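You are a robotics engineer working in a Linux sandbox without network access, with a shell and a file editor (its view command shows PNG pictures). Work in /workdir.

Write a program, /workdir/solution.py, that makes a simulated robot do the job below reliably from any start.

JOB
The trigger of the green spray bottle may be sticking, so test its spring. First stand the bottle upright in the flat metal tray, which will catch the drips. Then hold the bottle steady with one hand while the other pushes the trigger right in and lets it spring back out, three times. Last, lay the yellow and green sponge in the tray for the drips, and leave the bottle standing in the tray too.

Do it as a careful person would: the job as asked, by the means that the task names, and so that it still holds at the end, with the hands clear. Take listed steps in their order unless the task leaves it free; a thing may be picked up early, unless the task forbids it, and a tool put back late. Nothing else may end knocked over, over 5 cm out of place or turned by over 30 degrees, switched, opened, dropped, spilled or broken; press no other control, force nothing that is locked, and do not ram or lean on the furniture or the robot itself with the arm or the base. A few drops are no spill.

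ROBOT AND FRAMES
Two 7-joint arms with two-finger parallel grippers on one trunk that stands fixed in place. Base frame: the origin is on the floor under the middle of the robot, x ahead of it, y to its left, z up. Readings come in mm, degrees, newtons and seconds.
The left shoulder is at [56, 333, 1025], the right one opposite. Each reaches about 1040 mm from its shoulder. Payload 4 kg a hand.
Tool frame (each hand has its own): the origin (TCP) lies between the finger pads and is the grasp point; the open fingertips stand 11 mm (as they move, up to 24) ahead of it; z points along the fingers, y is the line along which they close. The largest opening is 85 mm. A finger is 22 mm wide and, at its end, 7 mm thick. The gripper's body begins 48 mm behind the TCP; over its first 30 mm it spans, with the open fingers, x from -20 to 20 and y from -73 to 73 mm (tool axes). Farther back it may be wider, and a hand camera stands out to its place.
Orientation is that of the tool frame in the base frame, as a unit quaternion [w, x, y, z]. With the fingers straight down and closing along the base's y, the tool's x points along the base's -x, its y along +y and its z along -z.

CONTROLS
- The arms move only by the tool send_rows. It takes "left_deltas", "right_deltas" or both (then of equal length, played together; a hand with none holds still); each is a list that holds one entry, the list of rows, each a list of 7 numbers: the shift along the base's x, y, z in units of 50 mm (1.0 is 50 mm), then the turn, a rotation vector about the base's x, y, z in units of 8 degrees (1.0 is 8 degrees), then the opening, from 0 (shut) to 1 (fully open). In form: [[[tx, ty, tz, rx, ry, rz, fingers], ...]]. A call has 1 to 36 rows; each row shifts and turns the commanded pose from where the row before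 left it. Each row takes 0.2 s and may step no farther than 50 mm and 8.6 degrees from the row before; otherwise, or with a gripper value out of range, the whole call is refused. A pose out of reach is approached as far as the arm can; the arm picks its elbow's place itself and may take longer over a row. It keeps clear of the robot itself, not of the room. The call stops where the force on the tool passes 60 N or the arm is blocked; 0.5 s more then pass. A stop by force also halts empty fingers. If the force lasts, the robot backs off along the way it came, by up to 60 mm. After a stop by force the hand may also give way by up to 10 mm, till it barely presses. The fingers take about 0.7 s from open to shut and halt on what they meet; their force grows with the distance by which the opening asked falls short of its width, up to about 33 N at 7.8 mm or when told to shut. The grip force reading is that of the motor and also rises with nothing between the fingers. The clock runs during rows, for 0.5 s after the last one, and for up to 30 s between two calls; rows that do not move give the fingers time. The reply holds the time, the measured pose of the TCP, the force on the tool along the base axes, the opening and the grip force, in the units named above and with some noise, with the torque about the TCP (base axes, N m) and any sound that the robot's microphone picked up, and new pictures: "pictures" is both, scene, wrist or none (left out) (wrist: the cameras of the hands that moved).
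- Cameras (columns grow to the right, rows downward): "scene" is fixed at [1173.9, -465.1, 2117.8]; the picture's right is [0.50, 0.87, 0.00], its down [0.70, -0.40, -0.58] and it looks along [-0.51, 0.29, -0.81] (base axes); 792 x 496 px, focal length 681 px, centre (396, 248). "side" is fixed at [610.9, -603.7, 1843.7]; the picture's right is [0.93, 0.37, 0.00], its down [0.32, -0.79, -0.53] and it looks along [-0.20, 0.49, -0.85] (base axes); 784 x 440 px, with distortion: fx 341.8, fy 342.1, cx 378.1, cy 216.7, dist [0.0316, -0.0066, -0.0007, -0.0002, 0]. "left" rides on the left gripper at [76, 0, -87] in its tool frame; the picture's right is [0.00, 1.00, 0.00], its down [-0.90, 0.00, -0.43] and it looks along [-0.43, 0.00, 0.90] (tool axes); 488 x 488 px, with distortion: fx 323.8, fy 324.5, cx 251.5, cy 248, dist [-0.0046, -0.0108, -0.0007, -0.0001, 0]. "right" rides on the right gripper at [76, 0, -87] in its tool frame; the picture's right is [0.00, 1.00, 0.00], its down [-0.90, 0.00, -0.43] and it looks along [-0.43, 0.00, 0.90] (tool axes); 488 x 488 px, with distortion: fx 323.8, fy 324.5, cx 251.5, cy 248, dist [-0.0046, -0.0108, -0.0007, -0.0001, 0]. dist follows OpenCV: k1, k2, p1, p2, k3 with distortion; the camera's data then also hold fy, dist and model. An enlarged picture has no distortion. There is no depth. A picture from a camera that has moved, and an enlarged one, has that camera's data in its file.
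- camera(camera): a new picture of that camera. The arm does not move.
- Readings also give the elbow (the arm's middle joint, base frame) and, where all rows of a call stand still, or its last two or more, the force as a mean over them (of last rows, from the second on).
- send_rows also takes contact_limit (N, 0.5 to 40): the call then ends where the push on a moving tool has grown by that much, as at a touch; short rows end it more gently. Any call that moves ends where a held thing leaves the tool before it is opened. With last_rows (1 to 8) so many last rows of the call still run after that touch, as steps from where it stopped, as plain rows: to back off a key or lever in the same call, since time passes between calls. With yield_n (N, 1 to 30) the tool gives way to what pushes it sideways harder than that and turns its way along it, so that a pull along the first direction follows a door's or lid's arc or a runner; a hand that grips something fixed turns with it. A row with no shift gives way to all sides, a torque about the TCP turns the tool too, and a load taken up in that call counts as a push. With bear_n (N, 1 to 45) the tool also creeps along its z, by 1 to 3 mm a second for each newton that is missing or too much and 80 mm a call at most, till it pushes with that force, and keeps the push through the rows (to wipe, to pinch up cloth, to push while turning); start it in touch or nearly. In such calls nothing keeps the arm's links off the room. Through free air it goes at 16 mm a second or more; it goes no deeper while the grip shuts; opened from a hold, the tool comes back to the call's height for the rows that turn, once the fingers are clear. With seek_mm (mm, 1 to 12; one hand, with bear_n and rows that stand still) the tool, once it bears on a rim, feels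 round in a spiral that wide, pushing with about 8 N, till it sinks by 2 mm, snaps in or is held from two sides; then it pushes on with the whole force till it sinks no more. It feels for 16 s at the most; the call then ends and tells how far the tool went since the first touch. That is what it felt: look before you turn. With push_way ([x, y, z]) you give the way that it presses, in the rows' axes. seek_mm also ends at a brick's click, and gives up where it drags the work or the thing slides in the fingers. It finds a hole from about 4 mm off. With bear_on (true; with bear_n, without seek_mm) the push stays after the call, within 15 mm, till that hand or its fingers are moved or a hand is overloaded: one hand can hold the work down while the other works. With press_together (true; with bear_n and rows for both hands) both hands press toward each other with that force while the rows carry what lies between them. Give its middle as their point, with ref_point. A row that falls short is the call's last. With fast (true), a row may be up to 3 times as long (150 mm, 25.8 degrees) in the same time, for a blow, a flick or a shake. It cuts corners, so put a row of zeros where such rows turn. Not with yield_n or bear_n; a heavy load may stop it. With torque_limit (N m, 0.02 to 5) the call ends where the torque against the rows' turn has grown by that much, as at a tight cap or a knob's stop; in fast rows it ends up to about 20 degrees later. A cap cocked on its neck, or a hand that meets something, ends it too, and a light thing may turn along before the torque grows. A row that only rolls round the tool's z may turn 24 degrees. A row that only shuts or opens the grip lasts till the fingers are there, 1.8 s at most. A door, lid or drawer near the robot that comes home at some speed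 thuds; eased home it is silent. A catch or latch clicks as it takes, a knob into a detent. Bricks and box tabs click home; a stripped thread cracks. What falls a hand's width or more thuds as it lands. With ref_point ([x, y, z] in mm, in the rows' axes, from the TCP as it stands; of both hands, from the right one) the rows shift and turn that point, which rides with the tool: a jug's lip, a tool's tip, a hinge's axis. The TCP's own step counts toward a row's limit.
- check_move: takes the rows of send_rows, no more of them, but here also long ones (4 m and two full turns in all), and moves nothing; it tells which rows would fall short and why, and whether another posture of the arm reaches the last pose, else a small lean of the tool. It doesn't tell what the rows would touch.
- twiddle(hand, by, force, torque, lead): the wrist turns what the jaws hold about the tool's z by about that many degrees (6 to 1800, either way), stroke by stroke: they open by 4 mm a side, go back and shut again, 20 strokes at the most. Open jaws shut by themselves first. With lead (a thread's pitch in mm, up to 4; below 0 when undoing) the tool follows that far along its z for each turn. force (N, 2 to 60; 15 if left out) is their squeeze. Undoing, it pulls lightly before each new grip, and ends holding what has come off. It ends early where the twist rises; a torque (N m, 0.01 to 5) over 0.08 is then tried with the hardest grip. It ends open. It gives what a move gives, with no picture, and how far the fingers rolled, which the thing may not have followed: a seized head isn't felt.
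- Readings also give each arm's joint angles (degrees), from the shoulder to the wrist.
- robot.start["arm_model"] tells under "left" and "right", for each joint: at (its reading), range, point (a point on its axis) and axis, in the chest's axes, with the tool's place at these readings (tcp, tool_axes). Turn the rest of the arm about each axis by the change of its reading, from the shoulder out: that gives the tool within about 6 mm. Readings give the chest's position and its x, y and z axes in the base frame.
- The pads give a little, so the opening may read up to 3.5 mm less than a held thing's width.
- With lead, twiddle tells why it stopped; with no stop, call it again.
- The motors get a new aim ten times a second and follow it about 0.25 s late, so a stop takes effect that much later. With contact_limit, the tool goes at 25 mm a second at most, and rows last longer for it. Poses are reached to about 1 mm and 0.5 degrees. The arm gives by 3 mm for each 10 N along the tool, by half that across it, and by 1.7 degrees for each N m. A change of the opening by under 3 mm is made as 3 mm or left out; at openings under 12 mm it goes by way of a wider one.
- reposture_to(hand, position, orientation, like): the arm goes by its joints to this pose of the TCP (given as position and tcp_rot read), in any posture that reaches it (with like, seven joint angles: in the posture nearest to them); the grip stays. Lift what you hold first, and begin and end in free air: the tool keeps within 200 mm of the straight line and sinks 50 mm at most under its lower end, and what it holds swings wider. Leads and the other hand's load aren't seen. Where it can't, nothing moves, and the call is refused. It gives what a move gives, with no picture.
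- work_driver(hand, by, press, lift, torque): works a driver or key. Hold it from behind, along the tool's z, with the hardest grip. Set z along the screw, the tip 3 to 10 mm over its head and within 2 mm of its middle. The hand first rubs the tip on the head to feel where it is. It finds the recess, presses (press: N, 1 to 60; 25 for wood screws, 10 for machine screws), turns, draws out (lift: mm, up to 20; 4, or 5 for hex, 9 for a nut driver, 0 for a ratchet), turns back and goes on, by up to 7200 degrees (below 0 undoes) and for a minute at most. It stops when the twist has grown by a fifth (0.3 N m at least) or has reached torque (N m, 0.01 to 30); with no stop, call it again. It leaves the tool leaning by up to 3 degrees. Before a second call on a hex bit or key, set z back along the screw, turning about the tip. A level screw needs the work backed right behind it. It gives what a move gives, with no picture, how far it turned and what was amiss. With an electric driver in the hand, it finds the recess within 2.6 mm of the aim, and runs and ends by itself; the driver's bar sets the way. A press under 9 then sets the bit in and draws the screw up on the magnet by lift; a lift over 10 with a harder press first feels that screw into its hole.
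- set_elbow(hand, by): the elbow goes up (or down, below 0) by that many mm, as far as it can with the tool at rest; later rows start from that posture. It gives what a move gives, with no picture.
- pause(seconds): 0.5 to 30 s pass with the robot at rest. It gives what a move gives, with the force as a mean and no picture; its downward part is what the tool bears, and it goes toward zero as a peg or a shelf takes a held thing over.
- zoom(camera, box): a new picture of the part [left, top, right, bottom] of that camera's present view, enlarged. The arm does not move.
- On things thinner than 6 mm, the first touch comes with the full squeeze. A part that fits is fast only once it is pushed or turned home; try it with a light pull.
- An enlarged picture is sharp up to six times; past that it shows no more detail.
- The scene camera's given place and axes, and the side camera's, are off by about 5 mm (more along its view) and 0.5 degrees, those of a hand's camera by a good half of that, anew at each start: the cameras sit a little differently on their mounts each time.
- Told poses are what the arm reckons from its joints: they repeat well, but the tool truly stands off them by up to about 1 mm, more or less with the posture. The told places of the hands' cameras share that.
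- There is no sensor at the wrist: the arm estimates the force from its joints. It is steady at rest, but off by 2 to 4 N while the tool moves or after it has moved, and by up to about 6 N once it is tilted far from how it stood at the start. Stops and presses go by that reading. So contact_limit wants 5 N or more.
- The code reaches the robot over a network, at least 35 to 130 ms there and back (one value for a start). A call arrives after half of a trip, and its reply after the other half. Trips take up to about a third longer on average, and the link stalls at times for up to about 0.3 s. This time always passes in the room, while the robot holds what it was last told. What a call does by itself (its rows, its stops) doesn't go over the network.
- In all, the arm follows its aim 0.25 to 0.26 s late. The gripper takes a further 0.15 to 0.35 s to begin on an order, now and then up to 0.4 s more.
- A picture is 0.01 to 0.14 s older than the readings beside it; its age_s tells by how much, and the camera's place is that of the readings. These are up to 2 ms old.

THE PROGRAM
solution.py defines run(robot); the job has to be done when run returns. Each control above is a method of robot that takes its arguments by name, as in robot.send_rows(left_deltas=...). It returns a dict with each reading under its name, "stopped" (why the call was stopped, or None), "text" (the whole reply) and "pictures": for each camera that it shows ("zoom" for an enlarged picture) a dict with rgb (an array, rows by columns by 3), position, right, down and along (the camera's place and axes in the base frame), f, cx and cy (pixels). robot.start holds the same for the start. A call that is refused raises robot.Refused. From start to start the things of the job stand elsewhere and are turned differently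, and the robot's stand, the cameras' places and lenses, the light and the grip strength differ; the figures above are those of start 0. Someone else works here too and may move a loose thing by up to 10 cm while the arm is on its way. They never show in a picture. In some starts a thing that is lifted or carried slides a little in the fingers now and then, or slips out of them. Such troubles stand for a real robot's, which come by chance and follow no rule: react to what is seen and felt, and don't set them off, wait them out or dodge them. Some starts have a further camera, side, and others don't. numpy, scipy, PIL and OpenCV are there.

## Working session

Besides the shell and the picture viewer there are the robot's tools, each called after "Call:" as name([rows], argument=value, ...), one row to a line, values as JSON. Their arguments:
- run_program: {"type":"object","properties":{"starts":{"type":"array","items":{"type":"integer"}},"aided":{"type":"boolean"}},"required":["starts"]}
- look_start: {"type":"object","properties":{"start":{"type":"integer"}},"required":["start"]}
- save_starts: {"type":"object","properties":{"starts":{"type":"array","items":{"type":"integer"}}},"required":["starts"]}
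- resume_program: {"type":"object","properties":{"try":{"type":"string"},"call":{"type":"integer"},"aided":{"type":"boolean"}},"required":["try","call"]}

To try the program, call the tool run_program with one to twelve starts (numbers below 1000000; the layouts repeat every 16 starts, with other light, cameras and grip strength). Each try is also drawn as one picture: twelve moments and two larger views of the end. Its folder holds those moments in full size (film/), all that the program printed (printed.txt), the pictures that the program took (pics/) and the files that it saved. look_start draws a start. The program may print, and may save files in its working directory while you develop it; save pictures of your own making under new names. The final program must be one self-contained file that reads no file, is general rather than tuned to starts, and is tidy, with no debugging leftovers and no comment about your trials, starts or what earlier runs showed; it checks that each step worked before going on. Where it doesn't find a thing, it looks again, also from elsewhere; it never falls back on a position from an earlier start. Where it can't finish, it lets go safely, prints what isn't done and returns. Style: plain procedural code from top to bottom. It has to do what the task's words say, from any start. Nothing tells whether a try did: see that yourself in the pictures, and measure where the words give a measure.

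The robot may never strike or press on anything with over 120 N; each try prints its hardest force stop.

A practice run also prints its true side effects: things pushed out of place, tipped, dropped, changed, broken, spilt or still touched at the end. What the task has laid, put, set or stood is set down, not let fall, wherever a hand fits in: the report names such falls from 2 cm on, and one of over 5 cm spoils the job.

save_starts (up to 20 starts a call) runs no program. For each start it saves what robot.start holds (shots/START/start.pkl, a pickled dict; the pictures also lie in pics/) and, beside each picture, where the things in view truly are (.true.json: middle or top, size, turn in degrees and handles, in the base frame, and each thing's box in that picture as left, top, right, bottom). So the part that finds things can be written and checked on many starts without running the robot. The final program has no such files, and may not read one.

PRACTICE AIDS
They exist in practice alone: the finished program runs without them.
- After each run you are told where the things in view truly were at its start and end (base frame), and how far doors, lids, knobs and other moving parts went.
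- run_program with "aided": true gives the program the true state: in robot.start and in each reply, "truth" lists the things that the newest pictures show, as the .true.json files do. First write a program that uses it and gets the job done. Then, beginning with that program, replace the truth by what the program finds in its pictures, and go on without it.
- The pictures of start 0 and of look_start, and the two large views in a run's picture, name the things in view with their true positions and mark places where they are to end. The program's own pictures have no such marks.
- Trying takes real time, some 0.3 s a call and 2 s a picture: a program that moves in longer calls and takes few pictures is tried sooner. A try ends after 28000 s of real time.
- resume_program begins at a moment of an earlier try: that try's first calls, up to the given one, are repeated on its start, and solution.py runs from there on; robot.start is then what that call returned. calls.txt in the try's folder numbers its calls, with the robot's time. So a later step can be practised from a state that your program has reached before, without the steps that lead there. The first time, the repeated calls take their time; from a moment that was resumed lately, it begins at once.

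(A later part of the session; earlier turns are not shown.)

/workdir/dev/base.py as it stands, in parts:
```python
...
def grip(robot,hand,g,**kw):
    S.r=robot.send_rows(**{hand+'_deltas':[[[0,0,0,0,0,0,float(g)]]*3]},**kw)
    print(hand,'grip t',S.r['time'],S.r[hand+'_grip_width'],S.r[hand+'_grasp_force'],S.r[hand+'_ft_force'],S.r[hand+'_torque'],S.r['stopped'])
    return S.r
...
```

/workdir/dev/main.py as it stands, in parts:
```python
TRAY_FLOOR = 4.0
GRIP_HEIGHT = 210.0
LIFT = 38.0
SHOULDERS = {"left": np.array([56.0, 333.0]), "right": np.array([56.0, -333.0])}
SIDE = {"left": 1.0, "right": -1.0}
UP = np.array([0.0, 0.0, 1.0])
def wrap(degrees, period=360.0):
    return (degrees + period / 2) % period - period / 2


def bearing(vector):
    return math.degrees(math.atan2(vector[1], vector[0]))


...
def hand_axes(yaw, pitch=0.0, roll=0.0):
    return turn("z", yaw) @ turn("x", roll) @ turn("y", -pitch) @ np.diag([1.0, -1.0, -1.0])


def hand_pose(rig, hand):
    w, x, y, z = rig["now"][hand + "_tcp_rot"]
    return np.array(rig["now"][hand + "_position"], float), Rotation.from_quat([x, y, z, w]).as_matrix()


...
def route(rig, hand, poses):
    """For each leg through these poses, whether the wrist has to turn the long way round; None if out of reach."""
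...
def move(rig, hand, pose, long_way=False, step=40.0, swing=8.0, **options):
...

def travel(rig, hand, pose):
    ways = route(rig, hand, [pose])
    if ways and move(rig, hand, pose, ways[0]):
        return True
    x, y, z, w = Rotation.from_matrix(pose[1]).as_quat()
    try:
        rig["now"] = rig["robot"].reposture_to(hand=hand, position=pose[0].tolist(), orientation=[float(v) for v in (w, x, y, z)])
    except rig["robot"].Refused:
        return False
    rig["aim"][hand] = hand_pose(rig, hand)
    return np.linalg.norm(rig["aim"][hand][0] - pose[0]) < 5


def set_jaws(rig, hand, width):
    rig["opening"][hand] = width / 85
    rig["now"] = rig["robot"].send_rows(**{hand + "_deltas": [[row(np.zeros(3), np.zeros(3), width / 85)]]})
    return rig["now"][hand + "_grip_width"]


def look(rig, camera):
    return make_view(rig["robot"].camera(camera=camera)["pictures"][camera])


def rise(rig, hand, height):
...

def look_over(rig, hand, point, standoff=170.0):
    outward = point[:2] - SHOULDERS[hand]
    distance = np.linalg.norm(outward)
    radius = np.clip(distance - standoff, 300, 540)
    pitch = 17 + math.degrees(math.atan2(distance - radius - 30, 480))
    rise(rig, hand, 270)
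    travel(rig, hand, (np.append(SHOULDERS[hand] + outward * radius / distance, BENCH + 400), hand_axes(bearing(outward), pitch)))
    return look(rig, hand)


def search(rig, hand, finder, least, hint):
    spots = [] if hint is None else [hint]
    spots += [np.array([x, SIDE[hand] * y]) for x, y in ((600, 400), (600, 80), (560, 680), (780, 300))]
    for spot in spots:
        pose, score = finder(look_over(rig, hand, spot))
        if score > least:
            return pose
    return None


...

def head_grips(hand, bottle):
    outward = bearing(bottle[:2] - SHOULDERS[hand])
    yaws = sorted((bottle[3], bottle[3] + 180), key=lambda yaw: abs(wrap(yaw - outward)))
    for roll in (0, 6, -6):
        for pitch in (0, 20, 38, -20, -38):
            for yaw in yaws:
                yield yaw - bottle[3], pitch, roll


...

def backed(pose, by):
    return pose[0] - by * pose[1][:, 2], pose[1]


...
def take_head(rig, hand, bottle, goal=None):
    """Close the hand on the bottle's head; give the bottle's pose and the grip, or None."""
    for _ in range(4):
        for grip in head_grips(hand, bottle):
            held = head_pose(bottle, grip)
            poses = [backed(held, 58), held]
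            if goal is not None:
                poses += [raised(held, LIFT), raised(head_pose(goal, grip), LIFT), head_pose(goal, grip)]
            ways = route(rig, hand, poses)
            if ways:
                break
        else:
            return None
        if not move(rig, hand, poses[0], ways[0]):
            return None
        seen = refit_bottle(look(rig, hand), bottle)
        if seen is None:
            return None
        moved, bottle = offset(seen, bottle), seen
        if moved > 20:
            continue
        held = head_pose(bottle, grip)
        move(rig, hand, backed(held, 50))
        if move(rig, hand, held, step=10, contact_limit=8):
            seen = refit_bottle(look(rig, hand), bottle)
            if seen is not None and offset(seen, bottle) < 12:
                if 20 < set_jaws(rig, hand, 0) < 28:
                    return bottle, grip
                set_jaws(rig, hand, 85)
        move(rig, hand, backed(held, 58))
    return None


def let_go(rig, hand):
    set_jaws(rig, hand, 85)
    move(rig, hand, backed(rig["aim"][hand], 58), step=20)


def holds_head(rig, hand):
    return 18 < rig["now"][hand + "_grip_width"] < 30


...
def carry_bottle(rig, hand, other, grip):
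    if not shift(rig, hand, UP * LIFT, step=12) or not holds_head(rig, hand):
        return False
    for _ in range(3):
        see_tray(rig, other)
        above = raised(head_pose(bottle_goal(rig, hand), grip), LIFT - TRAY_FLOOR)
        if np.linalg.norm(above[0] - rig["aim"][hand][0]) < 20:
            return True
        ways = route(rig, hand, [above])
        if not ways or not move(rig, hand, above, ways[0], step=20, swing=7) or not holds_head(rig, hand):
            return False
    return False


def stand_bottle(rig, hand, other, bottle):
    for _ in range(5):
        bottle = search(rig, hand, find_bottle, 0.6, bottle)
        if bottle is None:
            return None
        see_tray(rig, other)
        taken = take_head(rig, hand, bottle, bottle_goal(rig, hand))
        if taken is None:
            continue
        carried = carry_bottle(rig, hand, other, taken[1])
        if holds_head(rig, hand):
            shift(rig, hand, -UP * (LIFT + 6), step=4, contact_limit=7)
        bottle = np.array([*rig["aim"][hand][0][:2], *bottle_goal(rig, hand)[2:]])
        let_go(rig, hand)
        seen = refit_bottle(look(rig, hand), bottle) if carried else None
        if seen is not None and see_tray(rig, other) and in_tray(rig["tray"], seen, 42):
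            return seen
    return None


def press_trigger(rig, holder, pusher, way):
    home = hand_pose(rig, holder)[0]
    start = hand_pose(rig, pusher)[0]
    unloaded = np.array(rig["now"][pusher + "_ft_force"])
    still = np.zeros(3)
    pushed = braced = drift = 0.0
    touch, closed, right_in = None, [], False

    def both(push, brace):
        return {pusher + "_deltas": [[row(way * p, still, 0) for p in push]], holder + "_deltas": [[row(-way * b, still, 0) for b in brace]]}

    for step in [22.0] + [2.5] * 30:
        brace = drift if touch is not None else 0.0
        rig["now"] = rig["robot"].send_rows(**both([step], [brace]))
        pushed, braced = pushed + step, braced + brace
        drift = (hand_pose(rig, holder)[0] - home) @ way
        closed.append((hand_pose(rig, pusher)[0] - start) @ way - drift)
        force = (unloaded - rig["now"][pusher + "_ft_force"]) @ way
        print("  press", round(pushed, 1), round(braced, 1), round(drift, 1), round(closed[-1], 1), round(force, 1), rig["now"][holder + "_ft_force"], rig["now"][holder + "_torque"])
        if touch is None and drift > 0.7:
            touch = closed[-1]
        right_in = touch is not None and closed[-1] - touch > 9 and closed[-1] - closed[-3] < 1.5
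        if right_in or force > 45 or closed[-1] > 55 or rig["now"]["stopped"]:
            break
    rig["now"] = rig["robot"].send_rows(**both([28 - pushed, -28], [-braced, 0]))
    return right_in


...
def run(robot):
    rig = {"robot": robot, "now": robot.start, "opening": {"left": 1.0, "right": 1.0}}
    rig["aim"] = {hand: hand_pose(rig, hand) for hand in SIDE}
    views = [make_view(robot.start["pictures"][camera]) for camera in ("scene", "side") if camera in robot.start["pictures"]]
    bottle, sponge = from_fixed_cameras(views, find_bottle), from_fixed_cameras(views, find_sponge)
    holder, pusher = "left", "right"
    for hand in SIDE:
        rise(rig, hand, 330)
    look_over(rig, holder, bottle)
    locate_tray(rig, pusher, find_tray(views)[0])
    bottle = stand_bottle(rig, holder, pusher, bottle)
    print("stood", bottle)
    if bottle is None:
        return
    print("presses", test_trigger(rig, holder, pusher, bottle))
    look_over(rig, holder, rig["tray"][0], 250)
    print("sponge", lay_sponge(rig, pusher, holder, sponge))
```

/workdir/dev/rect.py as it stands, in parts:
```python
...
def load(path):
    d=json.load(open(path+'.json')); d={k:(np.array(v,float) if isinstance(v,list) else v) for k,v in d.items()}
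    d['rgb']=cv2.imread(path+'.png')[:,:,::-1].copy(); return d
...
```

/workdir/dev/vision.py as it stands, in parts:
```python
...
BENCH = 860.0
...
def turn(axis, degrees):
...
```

```bash
cd /workdir && cat dev/base.py | head -80; python3 - <<'E'
import pickle,json,numpy as np,glob
for s in range(16):
    st=pickle.load(open(f'shots/{s}/start.pkl','rb'))
    T={}
    for f in glob.glob(f'shots/{s}/pics/*.true.json'):
        d=json.load(open(f)); 
        for t in (d if isinstance(d,list) else d.get('things',[])): T[t['name']]=t
    b=T['small spray bottle']; p=np.array(b['centre'][:2])-[56,333]
    sp=T['sponge']; q=np.array(sp['centre'][:2])-[56,-333]
    w=lambda a:(a+180)%360-180
    print(s,st['left_position'],np.round(st['left_joint angles']).astype(int).tolist(),st['right_position'],np.round(st['right_joint angles']).astype(int).tolist(),'r',round(np.linalg.norm(p)),'noz',round(w(b['yaw']+180-np.degrees(np.arctan2(p[1],p[0])))),'sr',round(np.linalg.norm(q)),round((sp['yaw']-np.degrees(np.arctan2(q[1],q[0]))+90)%180-90), np.round(T['drying tray']['centre'][:2]))
print([j['range'] for j in st['arm_model']['left']['joints']] if 'joints' in st['arm_model']['left'] else st['arm_model']['left'])
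E
```

```text
import math, pickle, json
import numpy as np
import cv2
from scipy.spatial.transform import Rotation as Rot

def rot_of(r, hand):
    w,x,y,z = r[hand+'_tcp_rot']
    return Rot.from_quat([x,y,z,w]).as_matrix()
def pos_of(r, hand):
    return np.array(r[hand+'_position'],float)
def quat(R):
    x,y,z,w = Rot.from_matrix(R).as_quat()
    return [float(w),float(x),float(y),float(z)]
def frame(z, x):
    z=np.array(z,float); z/=np.linalg.norm(z)
    x=np.array(x,float); x-=z*(x@z); x/=np.linalg.norm(x)
    return np.column_stack([x,np.cross(z,x),z])
def rows_to(p0,R0,p1,R1,g,step=40,turn=7.5,n=1):
    d=np.array(p1,float)-p0
    w=Rot.from_matrix(R1@R0.T).as_rotvec(degrees=True)
    n=max(n,math.ceil(np.linalg.norm(d)/step),math.ceil(np.linalg.norm(w)/turn))
    return [[*map(float,d/n/50),*map(float,w/n/8),float(g)] for _ in range(n)]
class S: pass
def go(robot,hand,p,R,g,step=40,turn=7.5,**kw):
    rows=rows_to(pos_of(S.r,hand),rot_of(S.r,hand),p,R,g,step,turn)
    for i in range(0,len(rows),36):
        S.r=robot.send_rows(**{hand+'_deltas':[rows[i:i+36]]},**kw)
        if S.r['stopped']: print('STOP',S.r['stopped']); break
    print(hand,'at',S.r[hand+'_position'],'err',np.round(pos_of(S.r,hand)-p,1),S.r[hand+'_joint angles'],S.r[hand+'_ft_force'],S.r[hand+'_grip_width'])
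    return S.r
def truth(r,name):
    t=r['truth']
    if isinstance(t,dict): t=t.get('things',t)
    for x in t:
        if x['name']==name: return x
def proj(pic,P):
    d=np.atleast_2d(P)-pic['position']
    x=d@pic['right']; y=d@pic['down']; z=d@pic['along']
    x=x/z;y=y/z
    if 'dist' in pic:
        k1,k2,p1,p2,k3=pic['dist']; r2=x*x+y*y; s=1+k1*r2+k2*r2**2+k3*r2**3
        x,y=x*s+2*p1*x*y+p2*(r2+2*x*x), y*s+p1*(r2+2*y*y)+2*p2*x*y
    return np.column_stack([pic['cx']+pic['f']*x,pic['cy']+pic.get('fy',pic['f'])*y])
def zoom_on(robot,cam,pic,P,half):
    u=proj(pic,P)[0]; d=(np.array(P)-pic['position'])@pic['along']; h=half*pic['f']/d
    return robot.zoom(camera=cam,box=[int(u[0]-h),int(u[1]-h),int(u[0]+h),int(u[1]+h)])

def fk(model, q):
    R=np.eye(3); t=np.zeros(3); pts=[]; axes=[]
    for qi,q0,p,a in zip(q,model['at'],model['point'],model['axis']):
        p=np.array(p); a=np.array(a)/np.linalg.norm(a)
        pts.append(R@p+t); axes.append(R@a)
        Ri=cv2.Rodrigues(a*math.radians(qi-q0))[0]
        t=R@(p-Ri@p)+t; R=R@Ri
    off=np.array([0,0,1024.8])
    return R@np.array(model['tcp'])+t+off, R@np.array(model['tool_axes']).T, np.array(pts)+off, np.array(axes)
def ik(model,p,R,q,it=60,centre=0.0):
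    q=np.array(q,float); rng=np.array(model['range']); mid=rng.mean(1); half=(rng[:,1]-rng[:,0])/2
    for k in range(it):
        P,Q,pts,ax=fk(model,q)
        e=np.r_[(p-P)/300, cv2.Rodrigues(R@Q.T)[0].ravel()]
        J=np.vstack([np.cross(ax,P-pts).T/300,ax.T])
        Ji=J.T@np.linalg.inv(J@J.T+1e-4*np.eye(6))
        dq=Ji@e
        if centre and k<it-8: dq+=(np.eye(7)-Ji@J)@(-centre*((q-mid)/half)**5)
        elif np.linalg.norm(e)<1e-4: break
        dq*=min(1,0.3/np.abs(dq).max())
        q=np.clip(q+np.degrees(dq),rng[:,0],rng[:,1])
    return q,np.linalg.norm(e)
def view_pose(campos,target,roll=0):
    al=np.array(target,float)-campos; al/=np.linalg.norm(al)
    right=np.cross(al,[0,0,1.]); right/=np.linalg.norm(right)
    down=np.cross(al,right)
    Rc=np.column_stack([right,down,al])@Rot.from_euler('z',roll,degrees=True).as_matrix()
    Ct=np.column_stack([[0,1,0],[-0.903,0,-0.43],[-0.43,0,0.903]])
    R=Rot.from_matrix(Rc@Ct.T).as_matrix()
    return campos-R@np.array([76,0,-87]),R
def best_ik(model,p,R,q_now,n=12):
    rng=np.random.default_rng(0); best=None
    for k in range(n):Traceback (most recent call last):
  File "<stdin>", line 11, in <module>
KeyError: 'yaw'
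```

```bash
cd /workdir && python3 - <<'E'
import pickle,json,numpy as np,glob
for s in range(16):
    st=pickle.load(open(f'shots/{s}/start.pkl','rb'))
    T={}
    for f in glob.glob(f'shots/{s}/pics/*.true.json'):
        d=json.load(open(f)); 
        for t in (d if isinstance(d,list) else d.get('things',[])): T[t['name']]=t
    b=T['small spray bottle']; p=np.array(b['centre'][:2])-[56,333]
    sp=T['sponge']; q=np.array(sp['centre'][:2])-[56,-333]
    if s==0: print(b,sp)
    w=lambda a:(a+180)%360-180
    print(s,np.round(st['left_position']).astype(int).tolist(),np.round(st['left_joint angles']).astype(int).tolist(),np.round(st['right_position']).astype(int).tolist(),np.round(st['right_joint angles']).astype(int).tolist(),'r',round(np.linalg.norm(p)),'noz',round(w(b['yaw']+180-np.degrees(np.arctan2(p[1],p[0])))),'sr',round(np.linalg.norm(q)), np.round(T['drying tray']['centre'][:2]))
print(st['arm_model']['left']['range'],st['arm_model']['right']['range'])
print(st['arm_model']['left']['point'],st['arm_model']['left']['axis'])
E
```

```text
{'name': 'small spray bottle', 'centre': [579.0, 465.0, 972.0], 'size': [99.0, 52.0, 225.0], 'yaw': -4.0, 'tilt': 0, 'foot_top_z': [860.0, 1085.0], 'box': [360, 280, 494, 401]} {'name': 'sponge', 'centre': [556.0, -467.0, 876.0], 'corners': [[610.0, -470.0, 863.0], [579.0, -418.0, 863.0], [502.0, -464.0, 877.0], [533.0, -516.0, 863.0]], 'top_z': 892.0}
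0 [373, 269, 1185] [-53, 25, -101, 78, 25, 105, 138] [373, -47, 1102] [39, 15, -4, 79, 1, 86, 137] r 539 noz 162 sr 518 [544.  80.]
1 [293, 591, 1183] [-26, 5, 26, 76, -2, 99, -129] [349, -140, 1201] [24, 6, -11, 72, 1, 102, 146] r 443 noz -13 sr 436 [542. -20.]
2 [315, 567, 1129] [-36, 4, 8, 86, -1, 89, -136] [409, -211, 1152] [-24, 14, -57, 78, 11, 94, 149] r 616 noz 46 sr 697 [630.  -7.]
3 [274, 607, 1172] [-17, 5, 40, 79, -3, 97, -123] [447, -106, 1128] [16, 20, -23, 68, 8, 93, 144] r 492 noz -51 sr 504 [548. -20.]
4 [340, 310, 1223] [51, -6, 41, 78, 4, 106, 171] [370, -68, 1194] [40, 14, -1, 63, 0, 103, 140] r 539 noz -26 sr 560 [532.  80.]
5 [403, 221, 1165] [-33, 16, -69, 76, 15, 98, 147] [419, -190, 1125] [-18, 16, -54, 80, 13, 90, 146] r 499 noz -9 sr 551 [591. -20.]
6 [365, 280, 1209] [12, 0, 3, 76, 0, 104, 171] [374, -46, 1102] [39, 15, -4, 78, 1, 86, 137] r 498 noz -30 sr 591 [599.  80.]
7 [245, 627, 1172] [-39, 5, 22, 79, -2, 97, -119] [374, -36, 1122] [43, 16, 0, 74, 0, 90, 137] r 467 noz 74 sr 573 [537.  30.]
8 [209, 638, 1171] [-61, 4, 4, 79, 0, 97, -115] [375, -27, 1102] [44, 17, 1, 76, 0, 87, 136] r 584 noz -27 sr 544 [544.  80.]
9 [381, 258, 1161] [-51, 26, -99, 82, 26, 101, 136] [436, -148, 1124] [2, 17, -35, 75, 10, 91, 145] r 505 noz -15 sr 667 [595. -14.]
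10 [304, 581, 1162] [-42, 5, 5, 80, 0, 95, -133] [420, -187, 1158] [-5, 13, -36, 74, 8, 96, 151] r 458 noz -9 sr 545 [530.  -5.]
11 [404, 219, 1153] [-7, 8, -30, 79, 4, 94, 158] [442, -128, 1139] [10, 18, -27, 69, 8, 94, 145] r 516 noz -38 sr 492 [530. -61.]
12 [289, 593, 1161] [-43, 5, 6, 81, 0, 95, -130] [446, -113, 1102] [11, 20, -27, 74, 9, 88, 143] r 544 noz -51 sr 622 [591.  30.]
13 [268, 612, 1172] [-43, 5, 13, 78, -1, 97, -125] [441, -129, 1102] [6, 19, -32, 76, 10, 88, 143] r 594 noz 1 sr 744 [584.  56.]
14 [401, 226, 1170] [-7, 8, -29, 77, 4, 97, 159] [447, -108, 1101] [14, 20, -24, 74, 8, 88, 143] r 479 noz 169 sr 664 [592.  30.]
15 [260, 616, 1187] [-40, 5, 17, 75, -2, 100, -123] [374, -42, 1136] [43, 15, 1, 72, 0, 93, 138] r 490 noz -39 sr 491 [486.  80.]
[[-175.0, 175.0], [-126.0, 126.0], [-175.0, 175.0], [2.0, 145.0], [-175.0, 175.0], [-117.0, 117.0], [-175.0, 175.0]] [[-175.0, 175.0], [-126.0, 126.0], [-175.0, 175.0], [2.0, 145.0], [-175.0, 175.0], [-117.0, 117.0], [-175.0, 175.0]]
[[60.0, 330.0, -128.4], [56.5, 334.1, 0.0], [66.5, 350.9, 209.6], [86.0, 359.5, 419.0], [202.7, 528.6, 454.2], [259.4, 616.3, 472.2], [259.5, 616.2, 304.7]] [[0.0, 0.0, -1.0], [-0.6472, 0.7623, 0.0], [0.067, 0.0569, 0.9961], [-0.8424, 0.5382, 0.0259], [0.5343, 0.8281, 0.1699], [-0.8403, 0.5421, 0.0003], [-0.0004, 0.0, -1.0]]
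```

```bash
cd /workdir && cp dev/main.py dev/main_v1.py && python3 - <<'E'
s=open('dev/main.py').read()
s=s.replace('''GRIP_HEIGHT = 210.0
''','''COLLAR = (174.0, 33.0)
HEAD = (207.0, 24.0)
''')
old=s[s.index('def travel('):s.index('def set_jaws(')]
new='''def swing_to(rig, hand, pose, like=None):
    x, y, z, w = Rotation.from_matrix(pose[1]).as_quat()
    posture = {} if like is None else {"like": like}
    try:
        rig["now"] = rig["robot"].reposture_to(hand=hand, position=pose[0].tolist(), orientation=[float(v) for v in (w, x, y, z)], **posture)
    except rig["robot"].Refused:
        return False
    rig["aim"][hand] = hand_pose(rig, hand)
    return np.linalg.norm(rig["aim"][hand][0] - pose[0]) < 5


def travel(rig, hand, pose):
    ways = route(rig, hand, [pose])
    return bool(ways) and move(rig, hand, pose, ways[0]) or swing_to(rig, hand, pose)


'''
s=s.replace(old,new)
old=s[s.index('def look_over('):s.index('def search(')]
new='''def look_over(rig, hand, point, standoff=150.0):
    outward = point[:2] - SHOULDERS[hand]
    distance = np.linalg.norm(outward)
    radius = np.clip(distance - standoff, 330, 540)
    pitch = 17 + math.degrees(math.atan2(distance - radius - 30, 480))
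    pose = np.append(SHOULDERS[hand] + outward * radius / distance, BENCH + 400), hand_axes(bearing(outward), pitch)
    rise(rig, hand, 330)
    if not swing_to(rig, hand, pose, [-SIDE[hand] * bearing(outward), -10, 0, 90, 0, 70, 0]):
        travel(rig, hand, pose)
    return look(rig, hand)


'''
s=s.replace(old,new)
old=s[s.index('def head_grips('):s.index('def backed(')]
new='''def head_grips(rig, hand, bottle):
    """Grips from above as (turn from the nozzle, lean toward the nozzle, roll, part), the deepest and straightest first."""
    present = bearing(rig["aim"][hand][1][:, 0])
    spins = sorted((0, 180), key=lambda spin: abs(wrap(bottle[3] + spin - present)))
    for part, leans, rolls in ((COLLAR, (0, -18, 12, -36), (0,)), (HEAD, (0, -20, 20, -38, 38), (0, 7, -7))):
        for roll in rolls:
            for lean in leans:
                for spin in spins:
                    yield spin, lean, roll, part


def head_pose(bottle, grip):
    spin, lean, roll, part = grip
    axes = hand_axes(bottle[3], -lean, roll) @ turn("z", spin)
    return bottle[:3] + UP * part[0] - (13 if part == COLLAR else 3) * axes[:, 2], axes


'''
s=s.replace(old,new)
s=s.replace("for grip in head_grips(hand, bottle):","for grip in head_grips(rig, hand, bottle):")
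s=s.replace("poses = [backed(held, 58), held]","poses = [backed(held, 80), held]")
s=s.replace('''        move(rig, hand, backed(held, 50))
        if move(rig, hand, held, step=10, contact_limit=8):''','''        move(rig, hand, backed(held, 72))
        if move(rig, hand, held, step=10, contact_limit=8):''')
s=s.replace('''                if 20 < set_jaws(rig, hand, 0) < 28:
                    return bottle, grip''','''                set_jaws(rig, hand, 0)
                if holds(rig, hand, grip):
                    return bottle, grip''')
s=s.replace("        move(rig, hand, backed(held, 58))\n    return None","        move(rig, hand, backed(held, 80))\n    return None")
s=s.replace('backed(rig["aim"][hand], 58), step=20','backed(rig["aim"][hand], 80), step=20')
s=s.replace('''def holds_head(rig, hand):
    return 18 < rig["now"][hand + "_grip_width"] < 30
''','''def holds(rig, hand, grip):
    return abs(rig["now"][hand + "_grip_width"] - grip[3][1]) < 4
''')
s=s.replace("not holds_head(rig, hand)","not holds(rig, hand, grip)")
s=s.replace("        if holds_head(rig, hand):\n",'        if rig["now"][hand + "_grip_width"] > 15:\n')
s=s.replace("    look_over(rig, holder, bottle)\n","")
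s=s.replace('''    for hand in SIDE:
        rise(rig, hand, 330)
''','''    for hand in SIDE:
        rise(rig, hand, 330)
    look_over(rig, holder, np.array([600.0, 400.0]))
''')
s=s.replace('''        print("  press", round(pushed, 1), round(braced, 1), round(drift, 1), round(closed[-1], 1), round(force, 1), rig["now"][holder + "_ft_force"], rig["now"][holder + "_torque"])''','''        print("  press", round(pushed, 1), round(braced, 1), round(drift, 1), round(closed[-1], 1), round(force, 1), rig["now"][holder + "_grip_width"])''')
open('dev/main.py','w').write(s)
E
cat dev/vision.py dev/main.py dev/logwrap.py > solution.py && python3 -c "import solution"
```

```text
(no output)
```

Call:
run_program(starts=[0,1,2,13], aided=true)

```text
start 0: the program ran to its end; ended at 118 s after 102 calls; force stops 0; side effects: sprayer tipped; drying tray was pushed out of place; picture: runs/009_start0/film.png
truly, at the start (base frame, mm): small spray bottle middle [579.0, 465.0, 972.0], turned -4.0 degrees; drying tray middle [544.0, 80.0, 869.0], turned -90.0 degrees; small spray bottle trigger middle [548.0, 467.0, 1040.0], turned to -0.0 degrees (shut 0.0, open 20.0); sponge middle [556.0, -467.0, 876.0]; wooden spoon middle [709.0, 30.0, 868.0], turned 88.0 degrees
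truly, at the end (base frame, mm): small spray bottle middle [535.0, 160.0, 911.0], turned 166.0 degrees; drying tray middle [548.0, 22.0, 869.0], turned -91.0 degrees; small spray bottle trigger middle [543.0, 91.0, 883.0], turned to -0.0 degrees (shut 0.0, open 20.0); sponge middle [556.0, -467.0, 876.0]; flour scoop middle [714.0, 370.0, 881.0], turned -86.0 degrees; wooden spoon middle [709.0, 30.0, 868.0], turned 88.0 degrees; small stock pot middle [894.0, 160.0, 951.0], turned -90.0 degrees; oat tub middle [854.0, 430.0, 945.0], turned -90.0 degrees
truly, parts that move: small spray bottle trigger turns from 0 (shut) to 20 (open) degrees: -0 at the start, -0 to -0 on the way, -0 at the end; kitchen scale tare button slides from 0 (shut) to 2 (open) mm: -0 at the start, -0 to -0 on the way, -0 at the end
27,162,856 -14 t88) g-0.0 T(548,22 -91) S(556,-467,876)
    fit (array([533.3, 192.8, 860. ,  77.8,   0. ,   0. ,   0. ]), 0.33585577171708364)
    find_bottle (array([535.6, 163.1, 860. , 255.5,   0. ,   0. ,   0. ]), 0.4109381748346574)
#86 t98.2 move<rise<look_over l [546, 227, 1190] w85.1 g0.0 F[0.9, 0.0, -0.7] q[21, 29, 22, 43, -11, 110, -130] B(527,162,856 -14 t88) g-0.0 T(548,22 -91) S(556,-467,876) 
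#87 t105.5 swing_to<look_over<search l [399, 258, 1259] w85.1 g0.1 F[-0.2, 0.0, 0.4] q[12, -16, 0, 88, 0, 77, 1] B(527,162,856 -14 t88) g-0.0 T(548,22 -91) S(556,-467,876) 
#88 camera left look_over<search B(527,162,856 -14 t88) g-0.0 T(548,22 -91) S(556,-467,876)
    find_bottle (array([538.5, 182.5, 860. , 220.6,   0. ,   0. ,   0. ]), 0.41676334263397924)
#89 t107.4 swing_to<look_over<search l [451, 382, 1260] w85.1 g0.1 F[0.1, -0.2, -0.2] q[-3, -9, 4, 84, 1, 75, 0] B(527,162,856 -14 t88) g-0.0 T(548,22 -91) S(556,-467,876) 
#90 camera left look_over<search B(527,162,856 -14 t88) g-0.0 T(548,22 -91) S(556,-467,876)
    find_bottle (array([536.1, 156.8, 860. , 248.2,   0. ,   0. ,   0. ]), 0.5001461342845386)
#91 t110.1 swing_to<look_over<search l [464, 143, 1260] w85.1 g0.1 F[-0.3, 1.9, 0.4] q[26, -2, 1, 78, 0, 74, 0] B(527,162,856 -14 t88) g-0.0 T(548,22 -91) S(556,-467,876) 
#92 camera left look_over<search B(527,162,856 -14 t88) g-0.0 T(548,22 -91) S(556,-467,876)
    find_bottle (array([540.6, 231.6, 860. , 285.3,   0. ,   0. ,   0. ]), 0.34416394859155885)
#93 t113.5 swing_to<look_over<search l [436, 595, 1260] w85.1 g0.1 F[1.4, 0.4, -0.5] q[-5, -2, 30, 77, 0, 73, 1] B(527,162,856 -14 t88) g-0.0 T(548,22 -91) S(556,-467,876) 
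#94 camera left look_over<search B(527,162,856 -14 t88) g-0.0 T(548,22 -91) S(556,-467,876)
    find_bottle (array([546.7, 228.1, 860. , 315.5,   0. ,   0. ,   0. ]), 0.8387796531016195)
#95 camera right see_tray<stand_bottle B(527,162,856 -14 t88) g-0.0 T(548,22 -91) S(556,-467,876)
    find_tray (array([545.5,  19.9]), np.float64(88.0), 0.3568049669265747)
#101 t118.4 move<take_head<stand_bottle l [547, 229, 1127] w85.1 g0.1 F[1.1, 0.3, -0.2] q[16, 26, 8, 58, -3, 96, 35] B(527,162,856 -14 t88) g-0.0 T(548,22 -91) S(556,-467,876) 
#102 camera left take_head<stand_bottle B(527,162,856 -14 t88) g-0.0 T(548,22 -91) S(556,-467,876)
    fit (array([528.6, 201.4, 860. , 466.2,   0. ,   0. ,   0. ]), 0.37717368533797146)
    find_bottle (array([532. , 164.7, 860. , 326.5,   0. ,   0. ,   0. ]), 0.3933527997563924)
stood None
END

start 1: the program ran to its end; ended at 132 s after 124 calls; force stops 0; side effects: none; picture: runs/009_start1/film.png
truly, at the start (base frame, mm): small spray bottle middle [499.0, 332.0, 972.0], turned 167.0 degrees; drying tray middle [542.0, -20.0, 869.0], turned -90.0 degrees; small spray bottle trigger middle [529.0, 325.0, 1040.0], turned to -0.0 degrees (shut 0.0, open 20.0); sponge middle [487.0, -399.0, 876.0]
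truly, at the end (base frame, mm): small spray bottle middle [525.0, 61.0, 976.0], turned 91.0 degrees; drying tray middle [542.0, -20.0, 869.0], turned -90.0 degrees; small spray bottle trigger middle [525.0, 30.0, 1044.0], turned to -0.0 degrees (shut 0.0, open 20.0); sponge middle [516.0, -81.0, 880.0]
truly, parts that move: small spray bottle trigger turns from 0 (shut) to 20 (open) degrees: -0 at the start, -0 to 20 on the way, -0 at the end; bench burner knob turns from 0 (shut) to 160 (open) degrees: 0 at the start, 0 to 0 on the way, 0 at the end; bench burner spark button slides from 0 (shut) to 6 (open) mm: -0 at the start, -0 to -0 on the way, -0 at the end; dial turns from 0 (shut) to 355 (open) degrees: 0 at the start, 0 to 0 on the way, 0 at the end
. ,    0. ]), 0.9053149929399017)
#108 t111.2 move<take_sponge<lay_sponge r [465, -403, 936] w80.4 g0.1 F[0.3, 1.1, -0.3] q[-8, 12, 15, 120, -29, 37, 64] B(525,69,864 -89 t0) g-0.0 T(542,-20 -90) S(487,-399,876) 
#109 t113.7 move<take_sponge<lay_sponge r [481, -397, 889] w80.4 g0.1 F[-0.1, -0.5, 0.8] q[-10, 19, 10, 121, -36, 29, 70] B(525,69,864 -89 t0) g-0.0 T(542,-20 -90) S(487,-399,876) 
#110 t115.3 set_jaws<take_sponge<lay_sponge r [482, -398, 892] w43.2 g8.2 F[-0.7, -0.1, 4.1] q[-10, 19, 10, 121, -36, 29, 71] B(525,69,864 -89 t0) g-0.0 T(542,-20 -90) S(488,-395,876) 
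#111 t116.7 move<shift<lay_sponge r [482, -398, 927] w45.6 g5.5 F[0.7, 0.2, 0.1] q[-7, 15, 14, 118, -30, 35, 64] B(525,69,864 -89 t0) g-0.0 T(542,-20 -90) S(488,-395,908) 
#112 camera right lay_sponge<run B(525,69,864 -89 t0) g-0.0 T(542,-20 -90) S(488,-395,908)
#113 camera left see_tray<lay_sponge B(525,69,864 -89 t0) g-0.0 T(542,-20 -90) S(488,-395,908)
    find_tray (array([522.5, -17.5]), np.float64(90.0), 0.3103471100330353)
#115 t120.8 move<lay_sponge<run r [511, -82, 928] w45.6 g6.0 F[0.1, 0.5, -0.4] q[58, 26, 31, 103, -5, 37, -28] B(525,69,864 -89 t0) g-0.0 T(542,-20 -90) S(517,-82,908) 
#116 camera right lay_sponge<run B(525,69,864 -89 t0) g-0.0 T(542,-20 -90) S(517,-82,908)
#117 t122.8 move<lay_sponge<run r [511, -82, 895] w45.6 g7.1 F[0.7, -0.2, 4.8] q[56, 29, 29, 106, -6, 31, -27] B(525,69,864 -89 t0) g-0.0 T(542,-20 -90) S(518,-82,880) 
#118 t125.0 set_jaws<lay_sponge<run r [511, -81, 896] w80.9 g0.1 F[0.2, 0.6, -0.4] q[56, 29, 30, 106, -6, 31, -27] B(525,69,864 -89 t0) g-0.0 T(542,-20 -90) S(516,-81,880) 
#119 t126.8 move<lay_sponge<run r [476, -82, 988] w80.9 g0.1 F[-0.2, 0.7, -0.6] q[65, 18, 34, 103, 1, 45, -34] B(525,69,864 -89 t0) g-0.0 T(542,-20 -90) S(516,-81,880) 
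#120 t127.5 set_jaws<lay_sponge<run r [477, -82, 987] w80.9 g0.1 F[-0.2, 1.0, -0.7] q[64, 18, 34, 103, 1, 45, -34] B(525,69,864 -89 t0) g-0.0 T(542,-20 -90) S(516,-81,880) 
#122 t129.4 move<rise<look_over r [476, -82, 1190] w80.9 g0.1 F[0.6, 0.3, -0.4] q[66, 13, 37, 71, 3, 81, -31] B(525,69,864 -89 t0) g-0.0 T(542,-20 -90) S(516,-81,880) 
#123 t131.7 swing_to<look_over<search r [381, -155, 1260] w80.9 g0.0 F[1.1, 0.3, -0.2] q[30, -13, 1, 87, 0, 75, 0] B(525,69,864 -89 t0) g-0.0 T(542,-20 -90) S(516,-81,880) 
#124 camera right look_over<search B(525,69,864 -89 t0) g-0.0 T(542,-20 -90) S(516,-81,880)
    find_sponge (array([509.4, -79.4, 876. ,   0.1,   0. ,   0. ,   0. ]), 0.9122223426426543)
sponge True
END

start 2: the program ran to its end; ended at 146 s after 137 calls; force stops 0; side effects: none; picture: runs/009_start2/film.png
truly, at the start (base frame, mm): small spray bottle middle [670.0, 284.0, 972.0], turned -139.0 degrees; drying tray middle [630.0, -7.0, 869.0], turned -90.0 degrees; small spray bottle trigger middle [694.0, 304.0, 1040.0], turned to -0.0 degrees (shut 0.0, open 20.0); sponge middle [707.0, -583.0, 876.0]
truly, at the end (base frame, mm): small spray bottle middle [618.0, 70.0, 976.0], turned 91.0 degrees; drying tray middle [630.0, -7.0, 869.0], turned -90.0 degrees; small spray bottle trigger middle [618.0, 39.0, 1044.0], turned to -0.0 degrees (shut 0.0, open 20.0); sponge middle [622.0, -75.0, 880.0]
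truly, parts that move: small spray bottle trigger turns from 0 (shut) to 20 (open) degrees: -0 at the start, -0 to 20 on the way, -0 at the end; bench burner knob turns from 0 (shut) to 160 (open) degrees: 0 at the start, 0 to 0 on the way, 0 at the end; bench burner spark button slides from 0 (shut) to 6 (open) mm: -0 at the start, -0 to -0 on the way, -0 at the end; dial turns from 0 (shut) to 355 (open) degrees: 0 at the start, 0 to 0 on the way, 0 at the end
11.4,    0. ,    0. ,    0. ]), 0.862302187025636)
#121 t124.4 move<take_sponge<lay_sponge r [688, -581, 937] w80.0 g0.1 F[-2.7, -1.3, -0.1] q[-20, 42, 6, 70, -11, 50, 18] B(618,78,864 -89 t0) g-0.0 T(630,-7 -90) S(707,-583,876) 
#122 t127.0 move<take_sponge<lay_sponge r [705, -585, 889] w80.0 g0.0 F[-2.0, -1.4, 0.4] q[-21, 46, 6, 69, -11, 46, 19] B(618,78,864 -89 t0) g-0.0 T(630,-7 -90) S(707,-583,876) 
#123 t128.4 set_jaws<take_sponge<lay_sponge r [705, -585, 892] w45.6 g6.9 F[-2.2, -1.1, 2.1] q[-21, 46, 6, 69, -11, 46, 19] B(618,78,864 -89 t0) g-0.0 T(630,-7 -90) S(708,-585,876) 
#124 t129.7 move<shift<lay_sponge r [705, -585, 928] w45.6 g5.7 F[-2.4, -2.5, -1.4] q[-20, 44, 6, 66, -11, 51, 18] B(618,78,864 -89 t0) g-0.0 T(630,-7 -90) S(709,-585,909) 
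#125 camera right lay_sponge<run B(618,78,864 -89 t0) g-0.0 T(630,-7 -90) S(709,-585,909)
#126 camera left see_tray<lay_sponge B(618,78,864 -89 t0) g-0.0 T(630,-7 -90) S(709,-585,908)
    find_tray (array([630., -10.]), np.float64(90.0), 0.3210514187812805)
#128 t136.1 move<lay_sponge<run r [619, -75, 927] w45.6 g5.8 F[-1.4, -2.3, 0.7] q[37, 36, 13, 83, 2, 44, -28] B(618,78,864 -89 t0) g-0.0 T(630,-7 -90) S(623,-75,908) 
#129 camera right lay_sponge<run B(618,78,864 -89 t0) g-0.0 T(630,-7 -90) S(623,-75,908)
#130 t138.2 move<lay_sponge<run r [620, -75, 896] w46.0 g6.7 F[-2.5, -2.0, 4.9] q[37, 38, 13, 86, 2, 40, -29] B(618,78,864 -89 t0) g-0.0 T(630,-7 -90) S(623,-75,880) 
#131 t139.6 set_jaws<lay_sponge<run r [619, -75, 893] w80.0 g0.1 F[-0.4, -2.0, -0.9] q[37, 38, 13, 86, 2, 39, -29] B(618,78,864 -89 t0) g-0.0 T(630,-7 -90) S(622,-75,880) 
#132 t141.5 move<lay_sponge<run r [585, -76, 987] w80.0 g0.2 F[-0.4, -1.0, -1.1] q[40, 28, 14, 84, 4, 51, -30] B(618,78,864 -89 t0) g-0.0 T(630,-7 -90) S(622,-75,880) 
#133 t142.3 set_jaws<lay_sponge<run r [585, -76, 987] w79.6 g0.1 F[-0.9, -0.7, -1.0] q[40, 28, 14, 84, 4, 51, -30] B(618,78,864 -89 t0) g-0.0 T(630,-7 -90) S(622,-75,880) 
#135 t144.2 move<rise<look_over r [584, -76, 1189] w79.6 g0.2 F[-1.8, -0.9, -2.2] q[38, 26, 14, 50, 3, 87, -26] B(618,78,864 -89 t0) g-0.0 T(630,-7 -90) S(622,-75,880) 
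#136 t146.3 swing_to<look_over<search r [483, -138, 1260] w80.0 g0.0 F[-0.9, -2.0, -0.2] q[36, 0, 12, 75, 0, 74, 1] B(618,78,864 -89 t0) g-0.0 T(630,-7 -90) S(622,-75,880) 
#137 camera right look_over<search B(618,78,864 -89 t0) g-0.0 T(630,-7 -90) S(622,-75,880)
    find_sponge (array([620.9, -77.8, 876. ,   0.4,   0. ,   0. ,   0. ]), 0.9065684812848086)
sponge True
END

start 13: the program ran to its end; ended at 111 s after 101 calls; force stops 0; side effects: sprayer tipped; picture: runs/009_start13/film.png
truly, at the start (base frame, mm): small spray bottle middle [643.0, 424.0, 972.0], turned -170.0 degrees; drying tray middle [584.0, 56.0, 869.0], turned -88.0 degrees; small spray bottle trigger middle [674.0, 430.0, 1040.0], turned to -0.0 degrees (shut 0.0, open 20.0); sponge middle [800.0, -346.0, 876.0]
truly, at the end (base frame, mm): small spray bottle middle [569.0, 168.0, 911.0], turned 162.0 degrees; drying tray middle [575.0, 29.0, 869.0], turned -87.0 degrees; small spray bottle trigger middle [570.0, 99.0, 883.0], turned to -0.0 degrees (shut 0.0, open 20.0); sponge middle [800.0, -346.0, 876.0]; wooden spoon middle [795.0, 50.0, 868.0], turned 88.0 degrees; flour scoop middle [800.0, 390.0, 881.0], turned -86.0 degrees; small stock pot middle [980.0, 180.0, 951.0], turned -90.0 degrees
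truly, parts that move: small spray bottle trigger turns from 0 (shut) to 20 (open) degrees: -0 at the start, -0 to -0 on the way, -0 at the end; kitchen scale tare button slides from 0 (shut) to 2 (open) mm: -0 at the start, -0 to -0 on the way, -0 at the end
,171,856 -18 t88) g-0.0 T(575,29 -87) S(800,-346,876)
    fit (array([558.1, 210.4, 860. , 455.5,   0. ,   0. ,   0. ]), 0.4141866602614623)
    find_bottle (array([565. , 172.5, 860. , 325.7,   0. ,   0. ,   0. ]), 0.3741227955481425)
#85 t95.0 move<rise<look_over l [588, 231, 1190] w84.8 g0.0 F[0.4, -0.5, 0.0] q[13, 37, 10, 27, -7, 116, 37] B(561,171,856 -18 t88) g-0.0 T(575,29 -87) S(800,-346,876) 
#86 t98.3 swing_to<look_over<search l [442, 259, 1260] w85.3 g0.0 F[1.4, -0.7, 1.0] q[10, -10, 0, 84, -1, 75, 1] B(561,171,856 -18 t88) g-0.0 T(575,29 -87) S(800,-346,876) 
#87 camera left look_over<search B(561,171,856 -18 t88) g-0.0 T(575,29 -87) S(800,-346,876)
    find_bottle (array([566.8, 186.4, 860. , 219. ,   0. ,   0. ,   0. ]), 0.443032429659271)
#88 t100.1 swing_to<look_over<search l [451, 382, 1260] w85.3 g0.0 F[0.0, -1.6, -0.6] q[-3, -9, 4, 84, 1, 75, 0] B(561,171,856 -18 t88) g-0.0 T(575,29 -87) S(800,-346,876) 
#89 camera left look_over<search B(561,171,856 -18 t88) g-0.0 T(575,29 -87) S(800,-346,876)
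    find_bottle (array([568.2, 198.5, 860. , 236.3,   0. ,   0. ,   0. ]), 0.4539530408212251)
#90 t102.8 swing_to<look_over<search l [464, 143, 1260] w85.3 g0.1 F[-0.4, -0.9, 0.9] q[27, -3, 3, 78, 0, 74, 0] B(561,171,856 -18 t88) g-0.0 T(575,29 -87) S(800,-346,876) 
#91 camera left look_over<search B(561,171,856 -18 t88) g-0.0 T(575,29 -87) S(800,-346,876)
    find_bottle (array([ 783.6, -373.1,  860. ,  278.7,    0. ,    0. ,    0. ]), 0.5951322689593731)
#92 t106.4 swing_to<look_over<search l [436, 596, 1260] w85.3 g0.0 F[0.4, -0.1, -1.6] q[-4, -1, 32, 76, 0, 74, 1] B(561,171,856 -18 t88) g-0.0 T(575,29 -87) S(800,-346,876) 
#93 camera left look_over<search B(561,171,856 -18 t88) g-0.0 T(575,29 -87) S(800,-346,876)
    find_bottle (array([589.2, 230.1, 860. , 313.9,   0. ,   0. ,   0. ]), 0.7528003236037348)
#94 camera right see_tray<stand_bottle B(561,171,856 -18 t88) g-0.0 T(575,29 -87) S(800,-346,876)
    find_tray (array([576.5,  29.2]), np.float64(92.0), 0.37531033158302307)
#100 t110.5 move<take_head<stand_bottle l [590, 229, 1127] w85.3 g0.0 F[0.6, 0.1, 0.3] q[15, 33, 11, 47, -6, 100, 39] B(561,171,856 -18 t88) g-0.0 T(575,29 -87) S(800,-346,876) 
#101 camera left take_head<stand_bottle B(561,171,856 -18 t88) g-0.0 T(575,29 -87) S(800,-346,876)
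    fit (array([558.2, 207.9, 860. , 447.1,   0. ,   0. ,   0. ]), 0.408923093340737)
    find_bottle (array([565.2, 173.6, 860. , 325. ,   0. ,   0. ,   0. ]), 0.3726556897384466)
stood None
END
```

```bash
cd /workdir && for s in 0 13; do echo == $s; grep -n "carry_bottle\|take_head\|shift<stand\|let_go" runs/009_start$s/printed.txt | grep -v camera | cut -c1-330 | head -60 | sed 's/ q\[[^]]*\]//; s/ T(.*S([^)]*)//'; done
```

```text
== 0
19:#17 t25.0 move<take_head<stand_bottle l [588, 466, 1128] w85.1 g0.0 F[-0.7, -0.1, 0.1] B(587,464,860 176 t0) g-0.0 
22:#19 t26.6 move<take_head<stand_bottle l [590, 465, 1119] w85.1 g0.2 F[-0.2, 0.3, 1.0] B(587,464,860 176 t0) g-0.0 
23:#20 t30.0 move<take_head<stand_bottle l [590, 465, 1047] w85.1 g0.0 F[0.7, -0.7, 1.0] B(587,464,860 176 t0) g-0.0 
26:#22 t31.5 set_jaws<take_head<stand_bottle l [590, 465, 1047] w32.6 g32.7 F[0.9, -0.7, 0.8] B(587,464,860 176 t0) g-0.0 
27:#23 t32.8 move<shift<carry_bottle l [590, 466, 1085] w32.6 g32.8 F[0.3, -0.2, -5.8] B(586,464,897 176 t0) g-0.0 
30:#26 t37.6 move<carry_bottle<stand_bottle l [532, 167, 1086] w24.0 g32.7 F[0.1, 0.0, 0.1] B(532,214,857 -90 t25) g-0.0 
31:#27 t39.2 move<shift<stand_bottle l [532, 167, 1077] w24.0 g33.6 F[1.2, 0.4, 0.6] B(532,216,849 -90 t26) g-0.0 stopped in row 5 (left hand): the force on the tool changed by as much as was asked; the commanded pose now lies on the row's line, as far along as th
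32:#28 t41.5 set_jaws<let_go<stand_bottle l [533, 168, 1076] w85.1 g0.1 F[0.0, 0.9, -0.1] B(527,162,856 -14 t88) g-0.0 
33:#29 t42.9 move<let_go<stand_bottle l [532, 167, 1156] w85.1 g0.0 F[0.0, -0.2, 0.4] B(527,162,856 -14 t88) g-0.0 
49:#46 t62.8 move<take_head<stand_bottle l [547, 229, 1128] w85.1 g0.0 F[0.6, 1.7, 0.0] B(527,162,856 -14 t88) g-0.0 
68:#64 t79.8 move<take_head<stand_bottle l [547, 228, 1127] w85.1 g0.0 F[0.2, 0.6, 0.1] B(527,162,856 -14 t88) g-0.0 
88:#83 t96.8 move<take_head<stand_bottle l [545, 227, 1127] w85.1 g0.0 F[-0.5, 0.2, 0.6] B(527,162,856 -14 t88) g-0.0 
107:#101 t118.4 move<take_head<stand_bottle l [547, 229, 1127] w85.1 g0.1 F[1.1, 0.3, -0.2] B(527,162,856 -14 t88) g-0.0 
== 13
19:#17 t22.9 move<take_head<stand_bottle l [632, 419, 1127] w85.3 g0.1 F[-0.9, -0.1, -1.3] B(635,423,860 10 t0) g-0.0 
22:#19 t23.7 move<take_head<stand_bottle l [633, 420, 1120] w85.3 g0.1 F[-0.2, 1.5, -0.5] B(635,423,860 10 t0) g-0.0 
23:#20 t27.2 move<take_head<stand_bottle l [633, 420, 1047] w85.3 g0.0 F[0.7, -0.3, -1.1] B(635,423,860 10 t0) g-0.0 
26:#22 t29.5 set_jaws<take_head<stand_bottle l [633, 420, 1047] w32.8 g28.7 F[0.5, 0.0, -1.5] B(636,422,860 10 t0) g-0.0 
27:#23 t30.9 move<shift<carry_bottle l [633, 420, 1085] w32.8 g28.9 F[0.8, 1.0, -7.0] B(636,422,898 10 t1) g-0.0 
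30:#26 t34.8 move<carry_bottle<stand_bottle l [573, 147, 1084] w23.9 g28.2 F[0.6, 3.5, 0.8] B(575,206,852 -89 t35) g-0.0 
31:#27 t36.6 move<shift<stand_bottle l [573, 146, 1073] w23.9 g29.0 F[1.8, -0.6, -0.1] B(574,208,846 -90 t37) g-0.0 stopped in row 6 (left hand): the force on the tool changed by as much as was asked; the commanded pose now lies on the row's line, as far along as th
32:#28 t37.9 set_jaws<let_go<stand_bottle l [573, 147, 1074] w85.3 g0.0 F[0.3, 1.3, -1.3] B(561,171,856 -18 t88) g-0.0 
33:#29 t39.3 move<let_go<stand_bottle l [572, 147, 1154] w85.3 g0.1 F[-0.7, 1.3, -0.9] B(561,171,856 -18 t88) g-0.0 
49:#46 t59.5 move<take_head<stand_bottle l [588, 228, 1128] w85.3 g0.0 F[1.4, 0.1, 1.0] B(561,171,856 -18 t88) g-0.0 
68:#64 t76.6 move<take_head<stand_bottle l [588, 229, 1126] w85.3 g0.1 F[-0.1, 1.6, -0.4] B(561,171,856 -18 t88) g-0.0 
87:#82 t93.5 move<take_head<stand_bottle l [589, 230, 1127] w85.3 g0.1 F[1.4, 0.7, 0.6] B(561,171,856 -18 t88) g-0.0 
106:#100 t110.5 move<take_head<stand_bottle l [590, 229, 1127] w85.3 g0.0 F[0.6, 0.1, 0.3] B(561,171,856 -18 t88) g-0.0 
```

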